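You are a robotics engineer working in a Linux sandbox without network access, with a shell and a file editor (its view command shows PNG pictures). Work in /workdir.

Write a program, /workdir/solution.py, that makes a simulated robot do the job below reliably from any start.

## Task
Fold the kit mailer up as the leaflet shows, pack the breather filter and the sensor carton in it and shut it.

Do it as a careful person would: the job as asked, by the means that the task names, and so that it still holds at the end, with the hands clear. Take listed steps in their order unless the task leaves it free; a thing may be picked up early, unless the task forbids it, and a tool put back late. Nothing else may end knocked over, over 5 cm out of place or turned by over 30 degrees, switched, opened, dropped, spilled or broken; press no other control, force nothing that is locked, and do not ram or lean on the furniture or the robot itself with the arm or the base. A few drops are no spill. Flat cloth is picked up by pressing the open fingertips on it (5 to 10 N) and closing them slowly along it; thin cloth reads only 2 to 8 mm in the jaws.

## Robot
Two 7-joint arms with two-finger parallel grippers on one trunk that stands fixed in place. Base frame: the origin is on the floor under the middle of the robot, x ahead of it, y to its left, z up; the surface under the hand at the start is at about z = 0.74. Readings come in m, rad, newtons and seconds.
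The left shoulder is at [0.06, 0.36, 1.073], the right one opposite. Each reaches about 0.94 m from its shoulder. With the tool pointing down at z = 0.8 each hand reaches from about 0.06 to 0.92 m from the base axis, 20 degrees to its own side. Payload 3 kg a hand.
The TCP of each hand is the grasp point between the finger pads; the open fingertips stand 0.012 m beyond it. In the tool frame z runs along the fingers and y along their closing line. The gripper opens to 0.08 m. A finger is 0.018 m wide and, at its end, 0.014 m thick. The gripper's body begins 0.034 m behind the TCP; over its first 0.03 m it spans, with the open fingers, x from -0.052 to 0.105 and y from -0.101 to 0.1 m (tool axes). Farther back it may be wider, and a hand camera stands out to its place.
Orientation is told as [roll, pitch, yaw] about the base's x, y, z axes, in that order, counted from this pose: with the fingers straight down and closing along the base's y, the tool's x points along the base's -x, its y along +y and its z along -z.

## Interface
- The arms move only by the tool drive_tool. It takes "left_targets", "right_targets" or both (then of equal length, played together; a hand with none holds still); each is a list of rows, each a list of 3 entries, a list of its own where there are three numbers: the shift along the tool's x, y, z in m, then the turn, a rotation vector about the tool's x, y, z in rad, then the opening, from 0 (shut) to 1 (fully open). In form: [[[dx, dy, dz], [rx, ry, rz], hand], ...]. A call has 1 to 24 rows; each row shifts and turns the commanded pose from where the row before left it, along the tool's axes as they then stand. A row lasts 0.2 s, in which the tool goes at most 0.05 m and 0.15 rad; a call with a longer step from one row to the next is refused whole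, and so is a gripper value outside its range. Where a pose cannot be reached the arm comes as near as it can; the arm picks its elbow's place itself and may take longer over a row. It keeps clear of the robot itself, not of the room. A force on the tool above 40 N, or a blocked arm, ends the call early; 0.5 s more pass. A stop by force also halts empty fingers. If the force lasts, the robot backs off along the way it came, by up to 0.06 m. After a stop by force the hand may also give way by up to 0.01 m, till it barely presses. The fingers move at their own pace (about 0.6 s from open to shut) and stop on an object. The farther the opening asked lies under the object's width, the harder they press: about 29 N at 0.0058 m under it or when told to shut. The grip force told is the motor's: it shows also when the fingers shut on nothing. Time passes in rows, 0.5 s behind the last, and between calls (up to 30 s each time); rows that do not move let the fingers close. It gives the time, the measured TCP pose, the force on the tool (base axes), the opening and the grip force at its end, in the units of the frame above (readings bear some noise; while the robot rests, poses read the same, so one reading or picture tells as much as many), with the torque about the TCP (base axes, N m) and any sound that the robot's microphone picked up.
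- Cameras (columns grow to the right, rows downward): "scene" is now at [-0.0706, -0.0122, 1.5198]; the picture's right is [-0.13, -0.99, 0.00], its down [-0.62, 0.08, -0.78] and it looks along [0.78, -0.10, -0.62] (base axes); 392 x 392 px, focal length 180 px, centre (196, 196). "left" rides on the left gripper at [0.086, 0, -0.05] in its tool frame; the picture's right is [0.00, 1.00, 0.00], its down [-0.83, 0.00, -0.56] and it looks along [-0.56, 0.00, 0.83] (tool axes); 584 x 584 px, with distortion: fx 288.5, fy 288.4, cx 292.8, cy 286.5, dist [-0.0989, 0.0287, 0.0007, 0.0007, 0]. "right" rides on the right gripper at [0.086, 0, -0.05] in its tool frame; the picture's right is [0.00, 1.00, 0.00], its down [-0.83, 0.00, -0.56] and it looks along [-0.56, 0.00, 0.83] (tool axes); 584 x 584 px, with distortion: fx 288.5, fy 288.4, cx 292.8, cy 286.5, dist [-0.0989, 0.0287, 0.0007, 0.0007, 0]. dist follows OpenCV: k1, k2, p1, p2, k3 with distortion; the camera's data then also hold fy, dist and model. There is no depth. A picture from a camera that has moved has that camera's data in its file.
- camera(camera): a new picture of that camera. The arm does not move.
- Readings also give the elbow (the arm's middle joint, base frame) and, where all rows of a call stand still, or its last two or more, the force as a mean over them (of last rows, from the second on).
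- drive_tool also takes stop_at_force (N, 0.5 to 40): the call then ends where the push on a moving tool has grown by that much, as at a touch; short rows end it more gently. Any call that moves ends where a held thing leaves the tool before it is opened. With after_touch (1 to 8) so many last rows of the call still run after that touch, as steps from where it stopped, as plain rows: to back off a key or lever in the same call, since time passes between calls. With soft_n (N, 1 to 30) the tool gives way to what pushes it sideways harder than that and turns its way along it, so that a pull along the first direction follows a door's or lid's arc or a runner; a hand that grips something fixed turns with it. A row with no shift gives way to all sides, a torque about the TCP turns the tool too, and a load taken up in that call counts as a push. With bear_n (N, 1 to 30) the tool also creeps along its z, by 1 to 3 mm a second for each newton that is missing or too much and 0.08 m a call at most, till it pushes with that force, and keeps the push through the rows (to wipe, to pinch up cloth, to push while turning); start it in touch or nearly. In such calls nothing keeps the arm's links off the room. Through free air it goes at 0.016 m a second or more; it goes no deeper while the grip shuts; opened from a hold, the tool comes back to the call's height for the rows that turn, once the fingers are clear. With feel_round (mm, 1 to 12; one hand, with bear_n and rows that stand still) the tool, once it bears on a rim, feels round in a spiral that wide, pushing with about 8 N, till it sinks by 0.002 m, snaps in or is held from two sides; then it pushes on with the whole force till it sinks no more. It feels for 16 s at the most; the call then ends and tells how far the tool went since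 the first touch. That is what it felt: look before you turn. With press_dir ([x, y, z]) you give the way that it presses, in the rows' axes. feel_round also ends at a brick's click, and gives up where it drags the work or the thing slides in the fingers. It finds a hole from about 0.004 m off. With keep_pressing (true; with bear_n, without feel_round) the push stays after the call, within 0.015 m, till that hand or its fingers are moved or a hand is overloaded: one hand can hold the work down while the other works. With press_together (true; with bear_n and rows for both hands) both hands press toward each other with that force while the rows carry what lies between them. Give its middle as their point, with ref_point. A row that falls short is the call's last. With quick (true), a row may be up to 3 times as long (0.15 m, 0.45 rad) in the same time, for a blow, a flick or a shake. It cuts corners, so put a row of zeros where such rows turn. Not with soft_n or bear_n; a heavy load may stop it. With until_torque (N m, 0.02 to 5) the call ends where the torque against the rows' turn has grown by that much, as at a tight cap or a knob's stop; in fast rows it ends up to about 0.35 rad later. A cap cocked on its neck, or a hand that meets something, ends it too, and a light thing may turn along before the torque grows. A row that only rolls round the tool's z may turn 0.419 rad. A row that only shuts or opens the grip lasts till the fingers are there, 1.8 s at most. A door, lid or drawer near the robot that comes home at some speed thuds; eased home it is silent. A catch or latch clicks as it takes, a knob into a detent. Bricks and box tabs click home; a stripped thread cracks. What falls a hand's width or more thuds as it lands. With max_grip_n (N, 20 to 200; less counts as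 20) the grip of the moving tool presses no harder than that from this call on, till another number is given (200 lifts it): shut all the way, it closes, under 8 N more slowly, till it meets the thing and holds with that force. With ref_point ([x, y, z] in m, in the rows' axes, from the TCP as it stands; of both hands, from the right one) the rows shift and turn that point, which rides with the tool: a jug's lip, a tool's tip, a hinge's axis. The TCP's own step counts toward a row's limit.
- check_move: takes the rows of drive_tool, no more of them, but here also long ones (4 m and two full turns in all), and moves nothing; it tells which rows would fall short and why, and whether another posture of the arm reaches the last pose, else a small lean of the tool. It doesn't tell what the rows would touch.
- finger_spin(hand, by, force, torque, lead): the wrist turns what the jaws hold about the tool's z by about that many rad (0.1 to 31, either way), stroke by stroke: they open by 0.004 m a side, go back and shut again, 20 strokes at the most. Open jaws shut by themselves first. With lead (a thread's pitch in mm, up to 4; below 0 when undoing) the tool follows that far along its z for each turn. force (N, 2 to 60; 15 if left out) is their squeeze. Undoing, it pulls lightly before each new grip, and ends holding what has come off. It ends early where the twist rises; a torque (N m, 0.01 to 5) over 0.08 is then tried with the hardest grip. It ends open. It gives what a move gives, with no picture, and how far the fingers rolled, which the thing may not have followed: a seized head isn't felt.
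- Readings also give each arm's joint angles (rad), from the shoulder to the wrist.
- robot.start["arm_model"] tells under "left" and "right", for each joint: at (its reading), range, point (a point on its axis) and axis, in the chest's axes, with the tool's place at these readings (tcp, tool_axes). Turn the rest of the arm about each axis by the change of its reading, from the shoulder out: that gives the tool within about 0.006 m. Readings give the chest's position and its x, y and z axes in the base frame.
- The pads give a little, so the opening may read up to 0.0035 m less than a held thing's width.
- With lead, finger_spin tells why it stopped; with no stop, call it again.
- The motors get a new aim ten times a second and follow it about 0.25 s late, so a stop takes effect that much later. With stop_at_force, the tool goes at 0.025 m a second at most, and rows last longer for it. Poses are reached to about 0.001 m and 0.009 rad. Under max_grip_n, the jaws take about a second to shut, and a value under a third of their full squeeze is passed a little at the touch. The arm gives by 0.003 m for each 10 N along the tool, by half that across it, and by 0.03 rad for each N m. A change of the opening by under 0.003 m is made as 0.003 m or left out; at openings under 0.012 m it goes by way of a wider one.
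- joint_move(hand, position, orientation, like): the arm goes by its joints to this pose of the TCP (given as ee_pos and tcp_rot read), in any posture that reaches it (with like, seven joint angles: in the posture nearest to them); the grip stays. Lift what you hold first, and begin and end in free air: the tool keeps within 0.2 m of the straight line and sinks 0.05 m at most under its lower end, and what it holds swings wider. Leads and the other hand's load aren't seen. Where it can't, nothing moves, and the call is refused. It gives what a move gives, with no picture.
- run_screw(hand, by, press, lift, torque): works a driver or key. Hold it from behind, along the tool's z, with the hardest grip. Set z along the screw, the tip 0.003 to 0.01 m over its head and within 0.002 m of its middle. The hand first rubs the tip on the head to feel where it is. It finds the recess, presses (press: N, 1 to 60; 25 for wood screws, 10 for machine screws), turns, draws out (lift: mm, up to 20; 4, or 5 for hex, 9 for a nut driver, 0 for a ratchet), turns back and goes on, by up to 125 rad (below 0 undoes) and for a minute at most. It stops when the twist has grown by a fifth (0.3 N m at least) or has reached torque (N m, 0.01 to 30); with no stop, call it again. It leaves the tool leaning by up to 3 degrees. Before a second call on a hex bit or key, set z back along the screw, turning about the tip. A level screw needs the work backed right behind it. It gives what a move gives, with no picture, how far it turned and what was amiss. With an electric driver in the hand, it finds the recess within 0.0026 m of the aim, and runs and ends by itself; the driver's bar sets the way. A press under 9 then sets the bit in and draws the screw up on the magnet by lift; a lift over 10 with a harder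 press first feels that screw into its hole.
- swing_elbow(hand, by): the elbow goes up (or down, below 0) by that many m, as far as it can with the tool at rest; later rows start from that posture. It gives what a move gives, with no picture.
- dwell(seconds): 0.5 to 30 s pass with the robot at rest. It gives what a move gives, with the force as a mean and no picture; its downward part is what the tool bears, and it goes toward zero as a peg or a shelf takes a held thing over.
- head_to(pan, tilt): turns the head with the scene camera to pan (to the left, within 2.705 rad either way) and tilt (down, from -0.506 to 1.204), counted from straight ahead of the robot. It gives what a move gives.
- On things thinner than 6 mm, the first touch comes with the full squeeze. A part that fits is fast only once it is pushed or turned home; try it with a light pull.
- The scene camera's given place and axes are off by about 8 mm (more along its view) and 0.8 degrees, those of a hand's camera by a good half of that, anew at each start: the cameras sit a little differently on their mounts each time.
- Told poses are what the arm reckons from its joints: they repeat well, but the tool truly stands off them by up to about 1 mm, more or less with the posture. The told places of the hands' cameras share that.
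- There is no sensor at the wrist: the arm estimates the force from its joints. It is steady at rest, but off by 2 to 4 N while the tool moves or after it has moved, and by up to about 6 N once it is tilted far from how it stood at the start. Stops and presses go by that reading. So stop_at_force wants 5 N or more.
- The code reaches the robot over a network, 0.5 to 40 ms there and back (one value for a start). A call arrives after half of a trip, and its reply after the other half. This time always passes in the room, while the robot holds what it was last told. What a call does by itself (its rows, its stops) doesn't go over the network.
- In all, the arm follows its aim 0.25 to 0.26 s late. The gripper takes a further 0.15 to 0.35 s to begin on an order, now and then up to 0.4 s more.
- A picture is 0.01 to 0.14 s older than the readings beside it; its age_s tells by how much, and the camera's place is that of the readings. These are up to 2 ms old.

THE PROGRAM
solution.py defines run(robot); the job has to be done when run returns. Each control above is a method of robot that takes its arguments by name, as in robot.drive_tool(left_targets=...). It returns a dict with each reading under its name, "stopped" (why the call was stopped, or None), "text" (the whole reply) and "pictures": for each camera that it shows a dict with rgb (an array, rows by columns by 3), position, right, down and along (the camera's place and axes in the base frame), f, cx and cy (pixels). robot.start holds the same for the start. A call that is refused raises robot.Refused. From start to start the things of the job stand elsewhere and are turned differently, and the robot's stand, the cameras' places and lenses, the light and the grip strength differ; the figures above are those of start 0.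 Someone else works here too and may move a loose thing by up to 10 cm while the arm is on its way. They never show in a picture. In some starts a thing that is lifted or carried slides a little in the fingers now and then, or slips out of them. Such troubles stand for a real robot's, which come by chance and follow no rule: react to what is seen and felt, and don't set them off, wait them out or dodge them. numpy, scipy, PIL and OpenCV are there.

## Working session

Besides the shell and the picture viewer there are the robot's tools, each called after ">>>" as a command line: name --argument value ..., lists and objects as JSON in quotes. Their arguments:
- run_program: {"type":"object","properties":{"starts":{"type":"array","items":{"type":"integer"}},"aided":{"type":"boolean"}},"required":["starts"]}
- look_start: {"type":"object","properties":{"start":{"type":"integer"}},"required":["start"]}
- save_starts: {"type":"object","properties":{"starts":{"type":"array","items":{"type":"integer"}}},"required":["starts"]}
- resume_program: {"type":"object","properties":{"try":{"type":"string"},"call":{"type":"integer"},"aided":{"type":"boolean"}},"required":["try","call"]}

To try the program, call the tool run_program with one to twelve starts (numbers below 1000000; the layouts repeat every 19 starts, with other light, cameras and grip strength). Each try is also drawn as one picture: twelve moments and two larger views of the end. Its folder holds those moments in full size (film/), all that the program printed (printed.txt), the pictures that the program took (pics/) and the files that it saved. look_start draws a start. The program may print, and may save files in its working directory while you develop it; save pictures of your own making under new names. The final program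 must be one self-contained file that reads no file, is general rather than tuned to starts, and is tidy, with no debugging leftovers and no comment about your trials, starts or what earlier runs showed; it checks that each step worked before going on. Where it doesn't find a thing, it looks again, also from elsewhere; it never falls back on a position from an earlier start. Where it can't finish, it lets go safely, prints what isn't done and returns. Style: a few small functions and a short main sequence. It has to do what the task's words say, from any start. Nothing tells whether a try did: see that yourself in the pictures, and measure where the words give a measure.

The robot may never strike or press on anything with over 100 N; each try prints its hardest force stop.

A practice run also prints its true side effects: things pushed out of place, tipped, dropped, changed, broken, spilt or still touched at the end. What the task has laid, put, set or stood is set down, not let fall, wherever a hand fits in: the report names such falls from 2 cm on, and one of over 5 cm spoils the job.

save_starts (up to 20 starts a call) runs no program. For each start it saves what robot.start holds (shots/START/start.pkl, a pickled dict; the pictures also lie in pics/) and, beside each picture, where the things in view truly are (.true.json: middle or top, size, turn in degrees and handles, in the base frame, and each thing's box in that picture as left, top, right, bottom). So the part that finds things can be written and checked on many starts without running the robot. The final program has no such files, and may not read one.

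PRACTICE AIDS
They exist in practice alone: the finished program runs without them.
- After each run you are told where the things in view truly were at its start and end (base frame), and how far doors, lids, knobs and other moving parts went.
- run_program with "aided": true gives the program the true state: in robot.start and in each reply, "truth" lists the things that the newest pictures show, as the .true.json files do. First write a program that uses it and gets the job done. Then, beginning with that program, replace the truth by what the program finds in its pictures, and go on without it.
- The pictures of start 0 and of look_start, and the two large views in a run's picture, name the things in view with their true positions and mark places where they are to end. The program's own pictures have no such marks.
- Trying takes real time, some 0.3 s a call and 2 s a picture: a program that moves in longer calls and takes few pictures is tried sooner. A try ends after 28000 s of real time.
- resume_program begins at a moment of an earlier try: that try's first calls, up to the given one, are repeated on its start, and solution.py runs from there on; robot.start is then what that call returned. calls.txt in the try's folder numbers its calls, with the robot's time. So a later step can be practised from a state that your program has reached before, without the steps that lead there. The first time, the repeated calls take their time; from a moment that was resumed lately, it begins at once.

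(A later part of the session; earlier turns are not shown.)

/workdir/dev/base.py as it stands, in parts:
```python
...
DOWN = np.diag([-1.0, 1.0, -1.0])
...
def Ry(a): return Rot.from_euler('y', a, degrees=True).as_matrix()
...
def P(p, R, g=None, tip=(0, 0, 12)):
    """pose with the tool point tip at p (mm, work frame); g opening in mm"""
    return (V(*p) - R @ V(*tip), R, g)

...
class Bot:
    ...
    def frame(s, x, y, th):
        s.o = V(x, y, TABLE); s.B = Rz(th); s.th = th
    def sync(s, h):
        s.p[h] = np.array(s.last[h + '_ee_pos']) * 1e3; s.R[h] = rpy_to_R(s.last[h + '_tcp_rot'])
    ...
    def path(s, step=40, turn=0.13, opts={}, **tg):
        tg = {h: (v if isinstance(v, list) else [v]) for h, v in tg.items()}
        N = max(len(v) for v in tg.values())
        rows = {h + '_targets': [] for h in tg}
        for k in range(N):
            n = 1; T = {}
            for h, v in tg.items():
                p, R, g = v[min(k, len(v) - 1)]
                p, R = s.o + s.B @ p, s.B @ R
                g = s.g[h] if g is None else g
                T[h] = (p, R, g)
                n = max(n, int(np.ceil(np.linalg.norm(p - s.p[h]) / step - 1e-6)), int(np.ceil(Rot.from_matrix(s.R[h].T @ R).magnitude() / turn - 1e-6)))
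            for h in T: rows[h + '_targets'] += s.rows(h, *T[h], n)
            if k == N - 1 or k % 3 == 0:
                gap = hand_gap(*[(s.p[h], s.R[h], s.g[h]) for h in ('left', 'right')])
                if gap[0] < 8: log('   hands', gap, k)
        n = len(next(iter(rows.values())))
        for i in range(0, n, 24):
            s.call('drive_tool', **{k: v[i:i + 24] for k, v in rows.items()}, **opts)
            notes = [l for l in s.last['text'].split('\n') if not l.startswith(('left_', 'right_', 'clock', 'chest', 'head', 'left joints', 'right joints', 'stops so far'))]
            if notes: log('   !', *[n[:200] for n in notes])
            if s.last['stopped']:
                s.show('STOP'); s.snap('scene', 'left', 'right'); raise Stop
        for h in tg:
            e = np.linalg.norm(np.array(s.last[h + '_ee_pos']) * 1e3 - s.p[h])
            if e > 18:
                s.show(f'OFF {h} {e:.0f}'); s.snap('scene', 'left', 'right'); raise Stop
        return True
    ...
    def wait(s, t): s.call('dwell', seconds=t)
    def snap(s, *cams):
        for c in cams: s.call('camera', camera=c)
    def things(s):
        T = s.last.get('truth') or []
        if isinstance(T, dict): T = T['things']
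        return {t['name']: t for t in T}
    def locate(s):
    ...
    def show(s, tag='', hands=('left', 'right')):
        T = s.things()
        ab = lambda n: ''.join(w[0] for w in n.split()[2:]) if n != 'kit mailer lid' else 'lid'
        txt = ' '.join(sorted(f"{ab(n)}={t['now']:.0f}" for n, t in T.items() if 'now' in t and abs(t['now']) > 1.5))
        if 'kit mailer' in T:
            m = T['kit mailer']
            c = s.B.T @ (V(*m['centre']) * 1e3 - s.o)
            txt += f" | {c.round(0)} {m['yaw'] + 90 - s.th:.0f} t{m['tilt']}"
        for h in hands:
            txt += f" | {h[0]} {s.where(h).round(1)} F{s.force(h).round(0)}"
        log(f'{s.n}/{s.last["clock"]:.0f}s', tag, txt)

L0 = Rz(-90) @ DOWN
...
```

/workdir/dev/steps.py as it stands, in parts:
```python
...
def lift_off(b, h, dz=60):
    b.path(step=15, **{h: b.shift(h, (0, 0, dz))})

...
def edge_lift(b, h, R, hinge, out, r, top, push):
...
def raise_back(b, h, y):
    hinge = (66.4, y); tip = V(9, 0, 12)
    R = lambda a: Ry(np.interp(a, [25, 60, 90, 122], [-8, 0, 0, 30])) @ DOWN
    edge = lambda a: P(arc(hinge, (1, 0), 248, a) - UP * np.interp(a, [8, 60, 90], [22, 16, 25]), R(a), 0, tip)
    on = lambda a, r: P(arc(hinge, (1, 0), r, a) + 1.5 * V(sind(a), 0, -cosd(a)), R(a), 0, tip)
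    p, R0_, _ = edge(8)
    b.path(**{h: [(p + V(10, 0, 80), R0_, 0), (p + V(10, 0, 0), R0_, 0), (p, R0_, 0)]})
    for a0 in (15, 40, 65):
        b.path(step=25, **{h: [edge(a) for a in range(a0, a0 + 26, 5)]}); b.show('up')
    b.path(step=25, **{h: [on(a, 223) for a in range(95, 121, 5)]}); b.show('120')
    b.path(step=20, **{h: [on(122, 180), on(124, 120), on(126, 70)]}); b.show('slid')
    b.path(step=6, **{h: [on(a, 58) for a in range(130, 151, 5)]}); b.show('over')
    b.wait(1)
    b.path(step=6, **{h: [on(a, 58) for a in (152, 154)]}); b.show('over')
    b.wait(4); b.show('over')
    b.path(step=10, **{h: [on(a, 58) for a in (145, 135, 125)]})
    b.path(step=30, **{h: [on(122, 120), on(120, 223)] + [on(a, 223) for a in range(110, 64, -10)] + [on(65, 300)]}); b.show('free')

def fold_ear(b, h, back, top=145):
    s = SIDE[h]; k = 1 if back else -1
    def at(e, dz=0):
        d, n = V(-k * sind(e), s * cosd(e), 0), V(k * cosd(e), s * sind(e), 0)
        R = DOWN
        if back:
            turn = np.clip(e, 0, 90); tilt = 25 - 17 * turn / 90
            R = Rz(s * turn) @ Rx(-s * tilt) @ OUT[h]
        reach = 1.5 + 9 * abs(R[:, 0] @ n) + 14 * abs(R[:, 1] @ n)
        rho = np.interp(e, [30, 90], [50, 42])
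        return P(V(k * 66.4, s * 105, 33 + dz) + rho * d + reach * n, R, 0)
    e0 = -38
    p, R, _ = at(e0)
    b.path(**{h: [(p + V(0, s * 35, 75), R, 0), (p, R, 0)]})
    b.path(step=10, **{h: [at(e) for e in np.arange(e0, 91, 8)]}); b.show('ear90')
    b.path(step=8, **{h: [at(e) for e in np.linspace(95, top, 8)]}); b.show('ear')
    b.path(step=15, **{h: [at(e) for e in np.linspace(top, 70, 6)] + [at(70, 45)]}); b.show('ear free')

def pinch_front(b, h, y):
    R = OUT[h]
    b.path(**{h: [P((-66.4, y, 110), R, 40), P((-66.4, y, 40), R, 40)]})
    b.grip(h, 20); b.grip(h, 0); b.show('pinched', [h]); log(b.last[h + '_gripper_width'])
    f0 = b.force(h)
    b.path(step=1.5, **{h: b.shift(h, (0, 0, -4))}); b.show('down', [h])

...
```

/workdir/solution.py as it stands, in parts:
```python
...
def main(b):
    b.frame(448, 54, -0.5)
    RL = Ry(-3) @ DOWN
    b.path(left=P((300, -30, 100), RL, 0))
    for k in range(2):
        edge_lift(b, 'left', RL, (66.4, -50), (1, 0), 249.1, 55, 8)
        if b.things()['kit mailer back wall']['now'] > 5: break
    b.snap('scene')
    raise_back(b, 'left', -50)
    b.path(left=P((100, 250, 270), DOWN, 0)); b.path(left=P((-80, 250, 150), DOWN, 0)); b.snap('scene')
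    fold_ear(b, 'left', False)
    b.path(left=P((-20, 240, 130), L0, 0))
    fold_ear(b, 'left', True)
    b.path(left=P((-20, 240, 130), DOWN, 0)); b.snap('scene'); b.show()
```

```bash
cd /workdir; ./lg 1 170
```

```text
runs/036_start0
4/83s in fw=88 rfe=-17 | [-2. -0.  2.] 0 t0 | l [323.  -46.    1.1] F[12.  3.  0.]
5/84s z-1.5 fw=88 rfe=-17 | [-2. -0.  2.] 0 t0 | l [322.9 -46.1   6.7] F[11.  3.  0.]
6/86s up fw=88 rfe=-17 | [-2. -0.  2.] 0 t0 | l [305.1 -49.4  80.7] F[ 1. -0. -1.]
7/89s up fw=88 rfe=-17 | [-2. -0.  2.] 0 t0 | l [212.5 -49.5 203.2] F[-0. -1. -0.]
8/91s free fw=88 rfe=-17 | [-2. -0.  2.] 0 t0 | l [312.2 -49.5 213. ] F[ 1.  0. -0.]
11/97s in fw=88 rfe=-17 | [-3. -0.  2.] 2 t0 | l [322.7 -48.7   1.2] F[10. -1.  2.]
12/98s z-1.5 fw=88 rfe=-17 | [-3. -0.  2.] 2 t0 | l [322.3 -48.4   4.9] F[10. -0. -1.]
13/100s up bw=10 fw=88 lid=11 rfe=-17 tf=3 | [-4. -0.  2.] 2 t0 | l [307.1 -48.9  81.5] F[ 5.  1. -0.]
14/103s up bw=37 fw=88 lid=23 rfe=-17 tf=5 | [-4. -0.  2.] 2 t0 | l [212.6 -50.2 202.3] F[ 2. -1. -0.]
15/104s free bw=8 fw=88 lid=5 rfe=-17 | [-4. -0.  2.] 2 t0 | l [311.9 -49.4 213.1] F[-0.  0. -0.]
18/108s up bw=24 fw=88 lid=18 rfe=-17 tf=2 | [-4. -0.  2.] 2 t0 | l [268. -50. 145.] F[ 5. -2.  3.] | r [   0.7 -192.3    5. ] F[-4. -1. 29.]
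19/110s up bw=40 fw=88 lid=30 rfe=-17 tf=4 | [-4. -0.  2.] 2 t0 | l [182.  -50.1 207.6] F[ 1. -1. -2.] | r [   0.7 -192.3    5. ] F[-4. -2. 29.]
20/112s up bw=58 fw=88 lid=40 rfe=-17 tf=4 | [-4. -0.  2.] 2 t0 | l [ 77.8 -50.4 223.5] F[ 2. -0. -1.] | r [   0.7 -192.3    5. ] F[-3. -1. 28.]
21/114s 120 bw=90 fw=88 lfe=-17 lid=39 rfe=-17 tf=4 | [-4. -0.  2.] 2 t0 | l [-33.5 -51.3 189.9] F[ 0. -1.  1.] | r [   0.7 -192.3    5. ] F[-4. -1. 29.]
22/116s slid bw=120 fw=88 lid=22 rfe=-17 | [-4. -0.  1.] 2 t0 | l [ 37.5 -51.2  55. ] F[-1. -1.  6.] | r [   0.7 -192.3    5. ] F[-4. -1. 30.]
23/118s over bw=139 fw=88 lbe=-4 lid=19 rbe=-4 rfe=-17 | [-4. -0.  1.] 2 t0 | l [ 32.5 -51.3  32.4] F[ 4. -0. 14.] | r [   0.7 -192.3    5. ] F[-4. -1. 29.]
25/120s over bw=144 fw=88 lbe=-16 lid=18 rbe=-16 rfe=-17 | [-4. -0.  1.] 2 t0 | l [ 29.8 -51.2  29.1] F[ 3. -2. 16.] | r [   0.7 -192.3    5. ] F[-4. -1. 29.]
26/125s over bw=146 fw=87 lbe=-24 lid=14 rbe=-24 rfe=-17 | [-4. -0.  1.] 2 t0 | l [ 28.6 -51.3  27.5] F[ 2. -2. 13.] | r [   0.7 -192.3    5. ] F[-4. -1. 29.]
28/131s free bw=88 fw=87 lid=18 rbe=-9 rfe=-17 | [-4. -0.  2.] 2 t0 | l [205.5 -49.6 273. ] F[ 1. -0.  0.] | r [   0.8 -192.3    5. ] F[-5. -1. 29.]
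33/140s ear90 fw=123 lbe=-9 lfe=14 liw=2 low=-7 lwt=4 rbe=-9 rfe=-17 row=2 | [ 24. -10.   5.] -6 t2 | l [-22.2 122.   32.6] F[-2.  7.  4.] | r [   3.5 -195.9    5.1] F[ 3
34/142s ear fw=119 lbe=-9 rbe=-9 rfe=-17 | [ 26. -10.   2.] -6 t0 | l [-25.8  78.8  31.9] F[-0. -1.  2.] | r [   3.8 -195.6    5.1] F[ 3. -8. 25.]
35/145s ear free fw=88 lfe=3 rbe=-9 rfe=-17 | [28. -9.  2.] -8 t0 | l [-27.9 135.5  77.4] F[ 1. -0. -1.] | r [   3.5 -194.3    5.1] F[ 2. -7. 25.]
   ! the left forearm leant on something, up to 9 N
   ! the left forearm leant on something, up to 9 N
39/156s ear90 fw=87 lbe=-7 lfe=3 llw=68 rbe=-8 rfe=-17 | [ 30. -10.   3.] -8 t1 | l [ 27.6 119.6  32.2] F[0. 2. 0.] | r [   3.6 -193.8    5.1] F[ 2. -5. 26.]
40/159s ear bw=71 fw=87 lbe=-7 lfe=3 llw=116 rbe=-8 rfe=-17 | [ 30. -10.   2.] -8 t0 | l [31.8 78.5 32.7] F[0. 1. 1.] | r [   3.5 -193.8    5.1] F[ 3. -4. 26.]
41/161s ear free lbe=-7 lfe=3 llw=65 rbe=-8 rfe=-17 | [30. -9.  2.] -8 t0 | l [ 32.7 134.1  77.1] F[ 1.  1. -1.] | r [   3.5 -193.8    5.1] F[ 3. -4. 24.]
43/163s  fw=87 lfe=3 llw=58 rbe=-8 rfe=-17 | [30. -9.  2.] -8 t0 | l [-18.1 239.2 128.3] F[ 1. -0. -2.] | r [   3.6 -193.7    5.2] F[ 3. -6. 25.]
```

View /workdir/runs/036_start0/film.png

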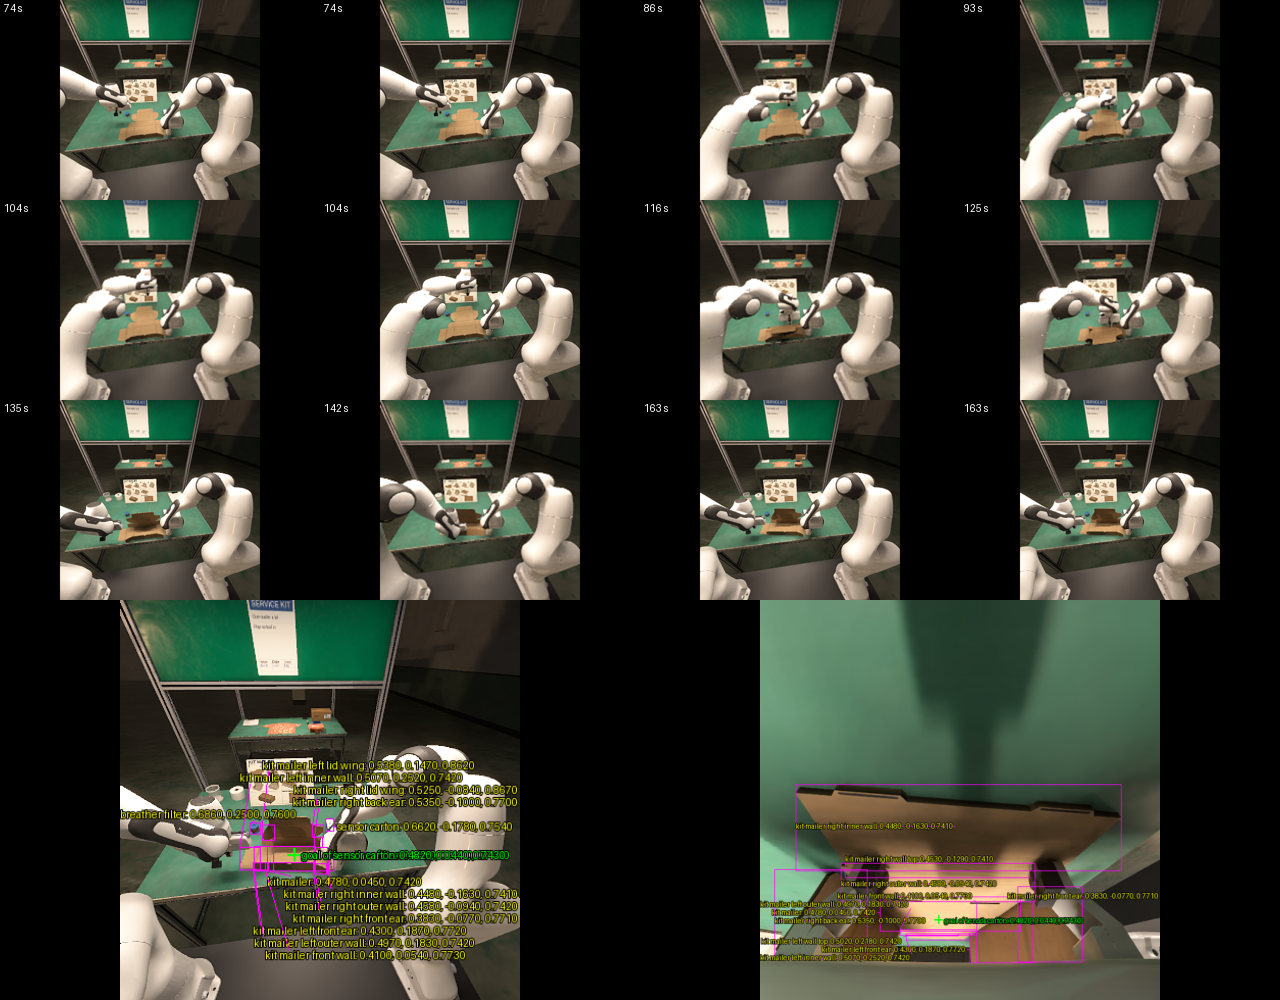

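```bash
cd /workdir; python3 - <<'E'
s=open('dev/steps.py').read()
s=s.replace("np.interp(a, [8, 60, 90], [22, 16, 25])","np.interp(a, [8, 12, 30, 45, 90], [28, 28, 18, 12, 10])")
s=s.replace("[on(a, 223) for a in range(95, 121, 5)]","[on(a, 238) for a in range(95, 121, 5)]")
s=s.replace("for a in range(130, 151, 5)]}); b.show('over')\n    b.wait(1)\n    b.path(step=6, **{h: [on(a, 58) for a in (152, 154)]}); b.show('over')\n    b.wait(4)","for a in range(130, 151, 5)]}); b.show('over')\n    b.wait(3)")
s=s.replace("[on(122, 120), on(120, 223)] + [on(a, 223) for a in range(110, 64, -10)] + [on(65, 300)]","[on(122, 120), on(120, 235)] + [on(a, 235) for a in range(110, 74, -10)] + [on(72, 300)]")
s=s.replace("tilt = 25 - 17 * turn / 90","tilt = 25 - 10 * turn / 90")
s=s.replace("s * 105, 33 + dz)","s * 105, np.interp(e, [-10, 40], [12 if back else 20, 32]) + dz)")
s=s.replace("b.show('ear')\n","b.show('ear'); b.wait(1.5)\n")
s=s.replace("    b.path(step=10, **{h: [at(e) for e in np.arange(e0, 91, 8)]}); b.show('ear90')\n","    b.path(step=10, **{h: [at(e) for e in np.arange(e0, 27, 8)]}); b.show('ear26')\n    b.path(step=10, **{h: [at(e) for e in np.arange(34, 91, 8)]}); b.show('ear90')\n")
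open('dev/steps.py','w').write(s)
s=open('dev/base.py').read()
s=s.replace("""        for h in hands:
            txt +=""","""        if hands == ('left', 'right'): hands = s.moved
        for h in hands:
            txt +=""").replace("        N = max(len(v) for v in tg.values())\n","        N = max(len(v) for v in tg.values()); s.moved = list(tg)\n").replace("        s.n = 0\n","        s.n = 0; s.moved = []; s.T = {}\n")
s=s.replace("""        ab = lambda n:""","""        ab = lambda n:""").replace("""if 'now' in t and abs(t['now']) > 1.5))""","""if 'now' in t and abs(t['now']) > 1.5 and (abs(t['now'] - s.T.get(n, 0)) > 1 or tag.endswith('free'))))
        s.T.update({n: t['now'] for n, t in T.items() if 'now' in t})""")
open('dev/base.py','w').write(s)
E
cat > dev/e12.py <<'E'
def main(b):
    b.frame(448, 54, -0.5)
    RL = Ry(-4) @ L0
    b.path(left=P((300, -30, 100), RL, 0))
    for k in range(2):
        edge_lift(b, 'left', RL, (66.4, -50), (1, 0), 249.1, 55, 7)
        if b.things()['kit mailer back wall']['now'] > 5: break
    b.snap('scene')
    raise_back(b, 'left', -50)
    b.path(left=P((100, 250, 270), DOWN, 0)); b.path(left=P((-80, 250, 150), DOWN, 0))
    lift_off(b, 'right', 110); b.sync('right'); b.snap('scene'); b.locate()
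    pinch_front(b, 'right', -70); b.snap('scene')
    fold_ear(b, 'left', False)
    b.path(left=P((-20, 240, 130), L0, 0))
    fold_ear(b, 'left', True)
    b.path(left=P((-20, 240, 130), DOWN, 0)); b.snap('scene'); b.show('free')
E
./mk e12
```

```text
(no output)
```

>>> resume_program --try "033_start0" --call 51 --aided true

```text
start 0: the program ran to its end; ended at 167 s after 49 calls; force stops 0; side effects: sk box front is still touched; picture: runs/037_start0/film.png
truly, at the start (base frame, m): kit mailer middle [0.53, 0.05, 0.741], turned -93.0 degrees; breather filter middle [0.686, 0.25, 0.76], turned 163.0 degrees; kit mailer inside top [0.534, 0.05, 0.743], turned -93.0 degrees; sensor carton middle [0.662, -0.178, 0.754], turned 0.0 degrees; kit mailer right back ear middle [0.62, -0.089, 0.741], turned to 0.0 degrees (shut 90.0, open 0.0); kit mailer right inner wall middle [0.519, -0.159, 0.741], turned to 0.0 degrees (shut 90.0, open 0.0); kit mailer right wall top middle [0.521, -0.124, 0.741], turned to 0.0 degrees (shut 90.0, open 0.0); kit mailer right lid wing middle [0.72, -0.08, 0.741], turned to 0.0 degrees (shut 90.0, open 0.0); kit mailer right outer wall middle [0.523, -0.09, 0.741], turned to 0.0 degrees (shut 90.0, open 0.0); kit mailer left front ear middle [0.44, 0.19, 0.741], turned to -0.0 degrees (shut 90.0, open 0.0); kit mailer left outer wall middle [0.537, 0.19, 0.741], turned to 0.0 degrees (shut 90.0, open 0.0); kit mailer left wall top middle [0.538, 0.225, 0.741], turned to 0.0 degrees (shut 90.0, open 0.0); kit mailer left inner wall middle [0.54, 0.259, 0.741], turned to 0.0 degrees (shut 90.0, open 0.0); kit mailer back wall middle [0.628, 0.045, 0.741], turned to -0.0 degrees (shut 90.0, open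 0.0); kit mailer right front ear middle [0.426, -0.08, 0.741], turned to -0.0 degrees (shut 90.0, open 0.0); kit mailer lid middle [0.724, 0.041, 0.741], turned to -0.0 degrees (shut 90.0, open 0.0)
truly, at the end (base frame, m): kit mailer middle [0.445, 0.074, 0.742], turned -90.0 degrees; breather filter middle [0.686, 0.25, 0.76], turned 163.0 degrees; kit mailer inside top [0.449, 0.074, 0.743], turned -90.0 degrees; sensor carton middle [0.662, -0.178, 0.754], turned 0.0 degrees; kit mailer right front ear middle [0.371, -0.06, 0.772], turned to -17.2 degrees (shut 90.0, open 0.0); kit mailer left outer wall middle [0.444, 0.214, 0.742], turned to 0.1 degrees (shut 90.0, open 0.0); kit mailer front wall middle [0.379, 0.073, 0.773], turned to 90.6 degrees (shut 90.0, open 0.0); kit mailer right outer wall middle [0.446, -0.066, 0.742], turned to 0.1 degrees (shut 90.0, open 0.0); kit mailer left back ear middle [0.54, 0.209, 0.75], turned to -1.4 degrees (shut 90.0, open 0.0); kit mailer left wall top middle [0.444, 0.249, 0.742], turned to -0.0 degrees (shut 90.0, open 0.0); kit mailer left front ear middle [0.372, 0.208, 0.772], turned to -11.1 degrees (shut 90.0, open 0.0); kit mailer back wall middle [0.542, 0.074, 0.751], turned to 16.8 degrees (shut 90.0, open 0.0); kit mailer right wall top middle [0.446, -0.101, 0.742], turned to -0.2 degrees (shut 90.0, open 0.0); kit mailer left inner wall middle [0.444, 0.283, 0.742], turned to 0.0 degrees (shut 90.0, open 0.0); kit mailer right inner wall middle [0.446, -0.135, 0.742], turned to 0.2 degrees (shut 90.0, open 0.0); kit mailer left lid wing middle [0.624, 0.193, 0.801], turned to 25.7 degrees (shut 90.0, open 0.0)
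truly, parts that move: kit mailer right back ear turns from 90 (shut) to 0 (open) degrees: 0 at the start, -17.7 to 1.3 on the way, -3.2 at the end; kit mailer right inner wall turns from 90 (shut) to 0 (open) degrees: 0 at the start, 0 to 0.8 on the way, 0.2 at the end; kit mailer right wall top turns from 90 (shut) to 0 (open) degrees: 0 at the start, -0.3 to 0.4 on the way, -0.2 at the end; kit mailer right lid wing turns from 90 (shut) to 0 (open) degrees: 0 at the start, 0 to 1.4 on the way, 1.4 at the end; kit mailer right outer wall turns from 90 (shut) to 0 (open) degrees: 0 at the start, -1.2 to 4 on the way, 0.1 at the end; kit mailer left front ear turns from 90 (shut) to 0 (open) degrees: -0 at the start, -17.2 to -0 on the way, -11.1 at the end; kit mailer left outer wall turns from 90 (shut) to 0 (open) degrees: 0 at the start, 0 to 0.2 on the way, 0.1 at the end; kit mailer left wall top turns from 90 (shut) to 0 (open) degrees: 0 at the start, 0 to 0.1 on the way, -0 at the end
```

```bash
cd /workdir; ./lg 1 170
```

```text
runs/037_start0
4/83s in fw=88 rfe=-17 | [-1. -0.  2.] 0 t0 | l [328.2 -47.5   1.7] F[9. 1. 1.]
5/84s z-1.5  | [-1. -0.  2.] 0 t0 | l [327.9 -47.    6. ] F[8. 3. 0.]
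6/86s up bw=9 lid=12 tf=4 | [-2. -0.  2.] 0 t0 | l [312.7 -47.2  83. ] F[8. 2. 1.]
7/89s up lid=5 | [-2. -0.  3.] 0 t0 | l [217.  -50.1 203.1] F[ 0.  0. -0.]
8/90s free fw=88 lid=5 rfe=-17 | [-2. -0.  3.] 0 t0 | l [316.6 -49.8 214.1] F[-0. -1. -1.]
11/96s in  | [-2. -0.  3.] 0 t0 | l [327.6 -48.6   1.5] F[10. -0.  2.]
12/97s z-1.5  | [-3. -0.  3.] 2 t0 | l [326.9 -47.5   5.2] F[8. 2. 0.]
13/99s up bw=7 lid=17 | [-3. -0.  2.] 2 t0 | l [310.6 -49.7  80.4] F[ 2.  1. -1.]
14/102s up bw=5 lid=6 | [-3. -0.  2.] 2 t0 | l [217.5 -49.9 202.6] F[ 0.  1. -1.]
15/103s free bw=5 fw=88 lid=6 rfe=-17 | [-3. -0.  2.] 2 t0 | l [317.  -49.3 213.1] F[ 0. -0. -0.]
18/108s up bw=22 lid=21 tf=2 | [-3. -0.  2.] 2 t0 | l [267.4 -50.  148. ] F[ 2. -0. -0.]
19/110s up bw=41 lid=29 tf=4 | [-3. -0.  2.] 2 t0 | l [181.8 -50.4 214.8] F[ 2. -1. -0.]
20/112s up bw=66 | [-3. -0.  2.] 2 t0 | l [ 76.9 -50.3 237.7] F[ 2.  0. -1.]
21/114s 120 bw=99 lfe=-17 lid=27 | [-3. -0.  2.] 2 t0 | l [-42.3 -50.9 202.7] F[ 1. -2. -1.]
22/116s slid bw=122 lid=15 | [-3. -0.  1.] 2 t0 | l [ 36.7 -50.8  54.1] F[ 0. -0.  4.]
23/118s over bw=140 lbe=-5 lid=13 rbe=-5 | [-3. -0.  1.] 2 t0 | l [ 32.2 -50.5  32.9] F[ 5. -1. 15.]
24/122s over bw=144 lbe=-18 rbe=-18 | [-3. -0.  1.] 2 t0 | l [ 29.5 -50.7  29.5] F[ 3. -3.  9.]
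26/127s free bw=81 fw=88 lid=14 rbe=-4 rfe=-17 | [-3. -0.  2.] 2 t0 | l [170.8 -50.2 285.6] F[ 1. -0. -1.]
located [445.3  54.3] 0.3
33/139s pinched bw=79 fw=90 | [-0. 21.  2.] -0 t0 | r [-66.8 -70.9  40.3] F[-0. -0.  0.]
0.0027
34/140s down  | [-0. 21.  2.] -0 t0 | r [-66.5 -70.9  40.2] F[-2. -3. 12.]
37/145s ear26 lbe=-4 lfe=-2 | [11. 16.  2.] -5 t0 | l [-57.8 156.5  26.8] F[-2.  1. -2.]
38/147s ear90 bw=76 lfe=-10 | [ 25. -10.   2.] -17 t0 | l [-20.3 130.8  30.9] F[ 6. 31.  1.]
   hands (6, (0, 1)) 7
39/149s ear bw=74 | [31. -9.  2.] -20 t0 | l [-27.4  81.5  31.1] F[-1.  4.  2.]
   hands (6, (0, 1)) 0
41/153s ear free bw=73 fw=90 lbe=-4 lfe=-7 rbe=-4 rfe=-17 row=4 | [22.  7.  9.] -13 t4 | l [-29.7 136.6  74.4] F[-3. -2. -3.]
44/161s ear26 bw=17 lfe=-11 llw=26 | [-1. 20.  2.] -0 t0 | l [ 60.3 156.2  25.7] F[ 1.  0. -2.]
45/165s ear90  | [-0. 20.  2.] -0 t0 | l [ 26.5 120.1  31.4] F[-0.  0. -0.]
   hands (6, (0, 1)) 7
   ! stopped in row 7 (left hand): the arm was blocked (arm near the other arm); the commanded pose is now the measured one
46/167s STOP  | [-0. 20.  2.] -0 t0 | l [23.8 94.  32.1] F[-1.  1. -1.]
```

```bash
cd /workdir; python3 dev/geo.py 2>&1 | tail -22; python3 - <<'E'
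import cv2
a=cv2.imread('/tmp/a.png'); print(a.shape)
cv2.imwrite('/tmp/m.png',a[:, :1040])
E
```

```text
17 {'name': 'label roll', 'centre': [0.93, 0.31, 0.77], 'size': [0.09, 0.088, 0.06], 'yaw': -90.0, 'tilt': 0, 'foot_top_z': [0.74, 0.8]}
18 {'name': 'clipboard', 'centre': [0.94, -0.36, 0.749], 'size': [0.228, 0.32, 0.018], 'yaw': -85.0, 'tilt': 0, 'foot_top_z': [0.74, 0.758], 'box': [79, 291, 272, 434]}
kit mailer back wall 14 [66.4 -0.2  0.  98.1 -0.3  0.  98.1 -0.3  0. ] 0.6
kit mailer front wall 8 [-66.5  -0.    0.  -97.7  -0.1   0.  -97.7  -0.1   0. ] 0.6
kit mailer left back ear 15 [ 98.8 104.7   0.   96.9 134.6   0.   92.9 159.2   0. ] 0.6
kit mailer left front ear 9 [-98.8 105.    0.  -96.6 135.    0.  -92.7 159.4   0. ] 0.5
kit mailer left inner wall 14 [  0.  178.1   0.    0.  209.    0.   -0.  232.2   0. ] 0.7
kit mailer left lid wing 13 [192.9  96.5   0.  196.2 120.1   0.  210.6 142.5   0. ] 0.7
kit mailer left outer wall 11 [ 1.000e-01  1.083e+02  0.000e+00 -0.000e+00  1.400e+02  0.000e+00
 -0.000e+00  1.400e+02  0.000e+00] 0.5
kit mailer left wall top 11 [-1.000e-01  1.712e+02  0.000e+00  1.000e-01  1.749e+02  0.000e+00
  1.000e-01  1.749e+02  0.000e+00] 0.6
kit mailer lid 12 [129.4  -0.4   0.  194.4  -0.4   0.  194.4  -0.4   0. ] 0.9
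kit mailer right back ear 17 [  98.4 -105.1    0.    96.5 -135.1    0.    92.5 -159.5    0. ] 0.8
kit mailer right front ear 13 [ -98.9 -104.9    0.   -97.  -134.6    0.   -93.  -159.3    0. ] 0.6
kit mailer right inner wall 16 [-3.000e-01 -1.783e+02  0.000e+00 -1.000e-01 -2.093e+02  0.000e+00
 -4.000e-01 -2.325e+02  0.000e+00] 0.7
kit mailer right lid wing 16 [ 192.5  -97.2    0.   195.8 -120.8    0.   210.1 -143.3    0. ] 0.8
kit mailer right outer wall 16 [-2.000e-01 -1.083e+02  0.000e+00 -1.000e-01 -1.400e+02  0.000e+00
 -1.000e-01 -1.400e+02  0.000e+00] 0.5
kit mailer right wall top 17 [  -0.2 -171.3    0.    -0.2 -174.9    0.    -0.2 -174.9    0. ] 0.5
kit mailer tuck flap 8 [259.   -0.6   0.  287.3  -0.9   0.  307.2  -1.    0. ] 1.2
(1000, 1600, 3)
```

View /tmp/m.png

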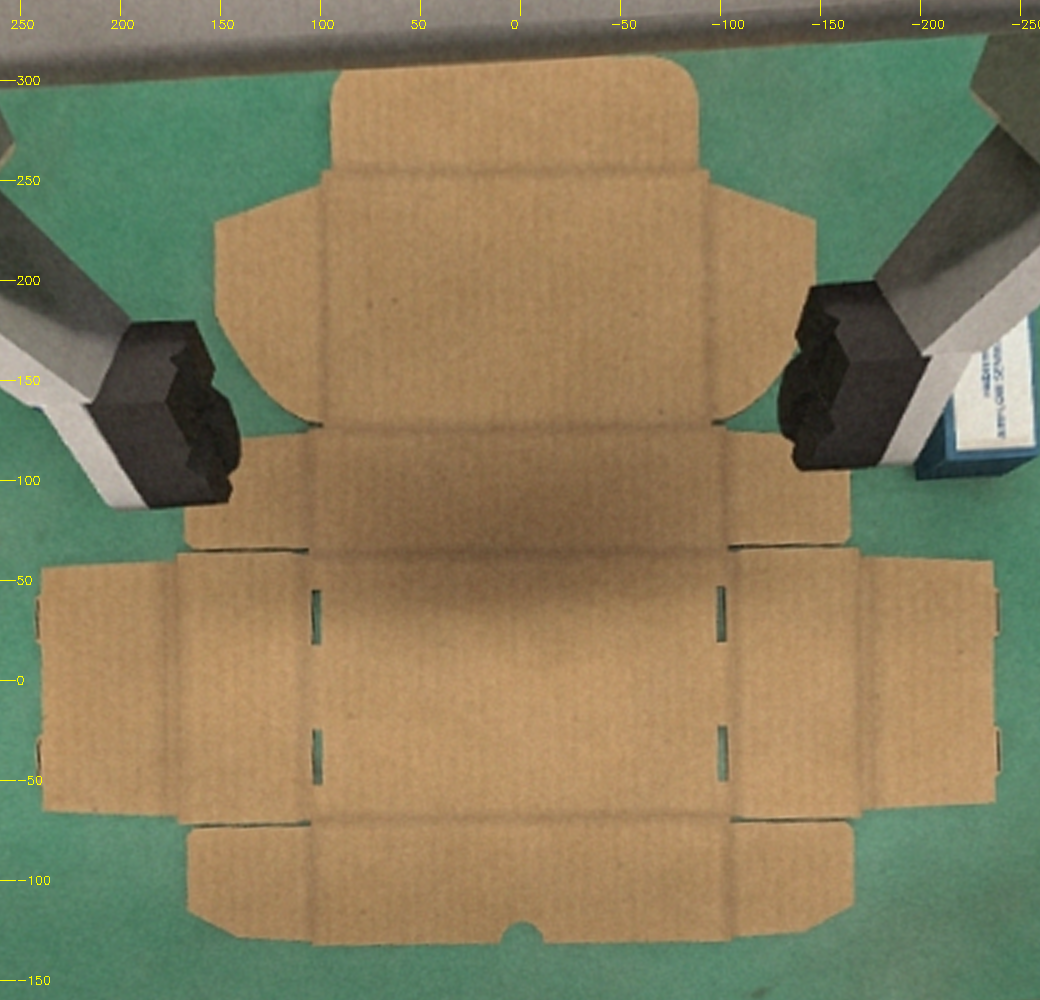

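```bash
cd /workdir; ls; ls dev; cat dev/base.py
```

```text
dev
lg
mk
pics
runs
shots
solution.py
start0
base.py
e1.py
e10.py
e11.py
e12.py
e2.py
e3.py
e4.py
e5.py
e6.py
e7.py
e8.py
e9.py
geo.py
mont.py
steps.py
steps_old.py
import numpy as np, cv2
from scipy.spatial.transform import Rotation as Rot

DOWN = np.diag([-1.0, 1.0, -1.0])
TABLE = 740.0
def Rx(a): return Rot.from_euler('x', a, degrees=True).as_matrix()
def Ry(a): return Rot.from_euler('y', a, degrees=True).as_matrix()
def Rz(a): return Rot.from_euler('z', a, degrees=True).as_matrix()
def rpy_to_R(rpy): return Rot.from_euler('xyz', rpy).as_matrix() @ DOWN
def V(*a): return np.array(a, float)
def sind(a): return np.sin(np.radians(a))
def cosd(a): return np.cos(np.radians(a))
UP = V(0, 0, 1)
np.set_printoptions(suppress=True)
def log(*a):
    with open('log.txt', 'a') as f: print(*a, file=f)

def P(p, R, g=None, tip=(0, 0, 12)):
    """pose with the tool point tip at p (mm, work frame); g opening in mm"""
    return (V(*p) - R @ V(*tip), R, g)

def hand_boxes(g):
    B = [((0, 0, 34 - 68 - 39), (22, 102, 39)), ((0, 0, -135), (42, 42, 35)), ((90, 0, -68), (17, 13, 17)), ((50, 0, -88), (28, 6, 12))]
    for sy in (-1, 1): B += [((0, sy * (g / 2 + 7), 3), (9, 7, 9)), ((0, sy * (g / 2 + 16), -20), (10, 10, 14))]
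    return [(V(*c), V(*e)) for c, e in B]
GRID = np.array(np.meshgrid(*[np.linspace(-1, 1, 9)] * 3)).reshape(3, -1).T
GRID = GRID[np.abs(GRID).max(1) > .99]
def hand_gap(a, b):
    best = (1e9, None)
    for (p, R, g), (q, S, k) in ((a, b), (b, a)):
        for i, (c, e) in enumerate(hand_boxes(g)):
            pts = ((GRID * e + c) @ R.T + p - q) @ S
            for j, (c2, e2) in enumerate(hand_boxes(k)):
                d = np.abs(pts - c2) - e2
                d = (np.linalg.norm(np.maximum(d, 0), axis=1) + np.minimum(d.max(1), 0)).min()
                if d < best[0]: best = (round(d), (i, j))
    return best

class Stop(Exception): pass
class Bot:
    def __init__(s, robot):
        s.r = robot
        s.last = robot.start
        s.p = {}; s.R = {}; s.g = {}
        s.n = 0; s.moved = []; s.T = {}
        for h in ('left', 'right'):
            s.sync(h)
            s.g[h] = min(80, s.last[h + '_gripper_width'] * 1e3)
            if s.last[h + '_gripper_force'] > 10: s.g[h] = 0
        s.o = V(0, 0, TABLE); s.B = np.eye(3)
    def call(s, name, **kw):
        s.n += 1
        r = getattr(s.r, name)(**kw)
        s.last = {**s.last, **r}
        return r
    def frame(s, x, y, th):
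        s.o = V(x, y, TABLE); s.B = Rz(th); s.th = th
    def sync(s, h):
        s.p[h] = np.array(s.last[h + '_ee_pos']) * 1e3; s.R[h] = rpy_to_R(s.last[h + '_tcp_rot'])
    def where(s, h, tip=(0, 0, 12)):
        p = np.array(s.last[h + '_ee_pos']) * 1e3; R = rpy_to_R(s.last[h + '_tcp_rot'])
        return s.B.T @ (p + R @ V(*tip) - s.o)
    def cmd(s, h):
        return s.B.T @ (s.p[h] - s.o), s.B.T @ s.R[h], s.g[h]
    def force(s, h): return s.B.T @ s.last[h + '_wrist_force']
    def shift(s, h, d, g=None):
        p, R, _ = s.cmd(h); return (p + V(*d), R, g)
    def rows(s, h, p, R, g, n):
        out = []
        p0, R0 = s.p[h], s.R[h]
        rv = Rot.from_matrix(R0.T @ R).as_rotvec() / n
        Rk = R0
        for k in range(n):
            out.append([(Rk.T @ (p - p0) / n / 1e3).tolist(), rv.tolist(), g / 80])
            Rk = Rk @ Rot.from_rotvec(rv).as_matrix()
        s.p[h], s.R[h], s.g[h] = p, R, g
        return out
    def path(s, step=40, turn=0.13, opts={}, **tg):
        tg = {h: (v if isinstance(v, list) else [v]) for h, v in tg.items()}
        N = max(len(v) for v in tg.values()); s.moved = list(tg)
        rows = {h + '_targets': [] for h in tg}
        for k in range(N):
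            n = 1; T = {}
            for h, v in tg.items():
                p, R, g = v[min(k, len(v) - 1)]
                p, R = s.o + s.B @ p, s.B @ R
                g = s.g[h] if g is None else g
                T[h] = (p, R, g)
                n = max(n, int(np.ceil(np.linalg.norm(p - s.p[h]) / step - 1e-6)), int(np.ceil(Rot.from_matrix(s.R[h].T @ R).magnitude() / turn - 1e-6)))
            for h in T: rows[h + '_targets'] += s.rows(h, *T[h], n)
            if k == N - 1 or k % 3 == 0:
                gap = hand_gap(*[(s.p[h], s.R[h], s.g[h]) for h in ('left', 'right')])
                if gap[0] < 8: log('   hands', gap, k)
        n = len(next(iter(rows.values())))
        for i in range(0, n, 24):
            s.call('drive_tool', **{k: v[i:i + 24] for k, v in rows.items()}, **opts)
            notes = [l for l in s.last['text'].split('\n') if not l.startswith(('left_', 'right_', 'clock', 'chest', 'head', 'left joints', 'right joints', 'stops so far'))]
            if notes: log('   !', *[n[:200] for n in notes])
            if s.last['stopped']:
                s.show('STOP'); s.snap('scene', 'left', 'right'); raise Stop
        for h in tg:
            e = np.linalg.norm(np.array(s.last[h + '_ee_pos']) * 1e3 - s.p[h])
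            if e > 18:
                s.show(f'OFF {h} {e:.0f}'); s.snap('scene', 'left', 'right'); raise Stop
        return True
    def grip(s, h, g, **opts):
        p, R, _ = s.cmd(h); s.path(opts=opts, **{h: (p, R, g)})
    def wait(s, t): s.call('dwell', seconds=t)
    def snap(s, *cams):
        for c in cams: s.call('camera', camera=c)
    def things(s):
        T = s.last.get('truth') or []
        if isinstance(T, dict): T = T['things']
        return {t['name']: t for t in T}
    def locate(s):
        T = s.things(); m = T['kit mailer']; th = m['yaw'] + 90
        L = []
        for n, t in T.items():
            k = {'left outer wall': (0, 108.2), 'right outer wall': (0, -108.2), 'back wall': (66.4, 0), 'front wall': (-66.4, 0)}.get(n[11:])
            if k: L.append((V(*k), V(*t['pivot'][:2]) * 1e3))
        L.append((V(0, 0), V(*m['centre'][:2]) * 1e3))
        A = np.array([a for a, _ in L]); W = np.array([w for _, w in L])
        if len(L) > 2:
            a = A - A.mean(0); w = W - W.mean(0)
            th = np.degrees(np.arctan2((a[:, 0] * w[:, 1] - a[:, 1] * w[:, 0]).sum(), (a * w).sum()))
        c = W.mean(0) - Rz(th)[:2, :2] @ A.mean(0)
        s.frame(*c, th); log('located', c.round(1), round(th, 1))
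    def show(s, tag='', hands=('left', 'right')):
        T = s.things()
        ab = lambda n: ''.join(w[0] for w in n.split()[2:]) if n != 'kit mailer lid' else 'lid'
        txt = ' '.join(sorted(f"{ab(n)}={t['now']:.0f}" for n, t in T.items() if 'now' in t and abs(t['now']) > 1.5 and (abs(t['now'] - s.T.get(n, 0)) > 1 or tag.endswith('free'))))
        s.T.update({n: t['now'] for n, t in T.items() if 'now' in t})
        if 'kit mailer' in T:
            m = T['kit mailer']
            c = s.B.T @ (V(*m['centre']) * 1e3 - s.o)
            txt += f" | {c.round(0)} {m['yaw'] + 90 - s.th:.0f} t{m['tilt']}"
        if hands == ('left', 'right'): hands = s.moved
        for h in hands:
            txt += f" | {h[0]} {s.where(h).round(1)} F{s.force(h).round(0)}"
        log(f'{s.n}/{s.last["clock"]:.0f}s', tag, txt)

L0 = Rz(-90) @ DOWN
R0 = Rz(90) @ DOWN

def run(robot):
    try: main(Bot(robot))
    except Stop: pass
def park(b, *hands):
    o, th = b.o.copy(), b.th
    b.frame(0, 0, 0)
    b.path(**{h: P((430, 330, 200), L0) if h == 'left' else P((430, -330, 200), R0) for h in hands})
    b.frame(o[0], o[1], th)
```

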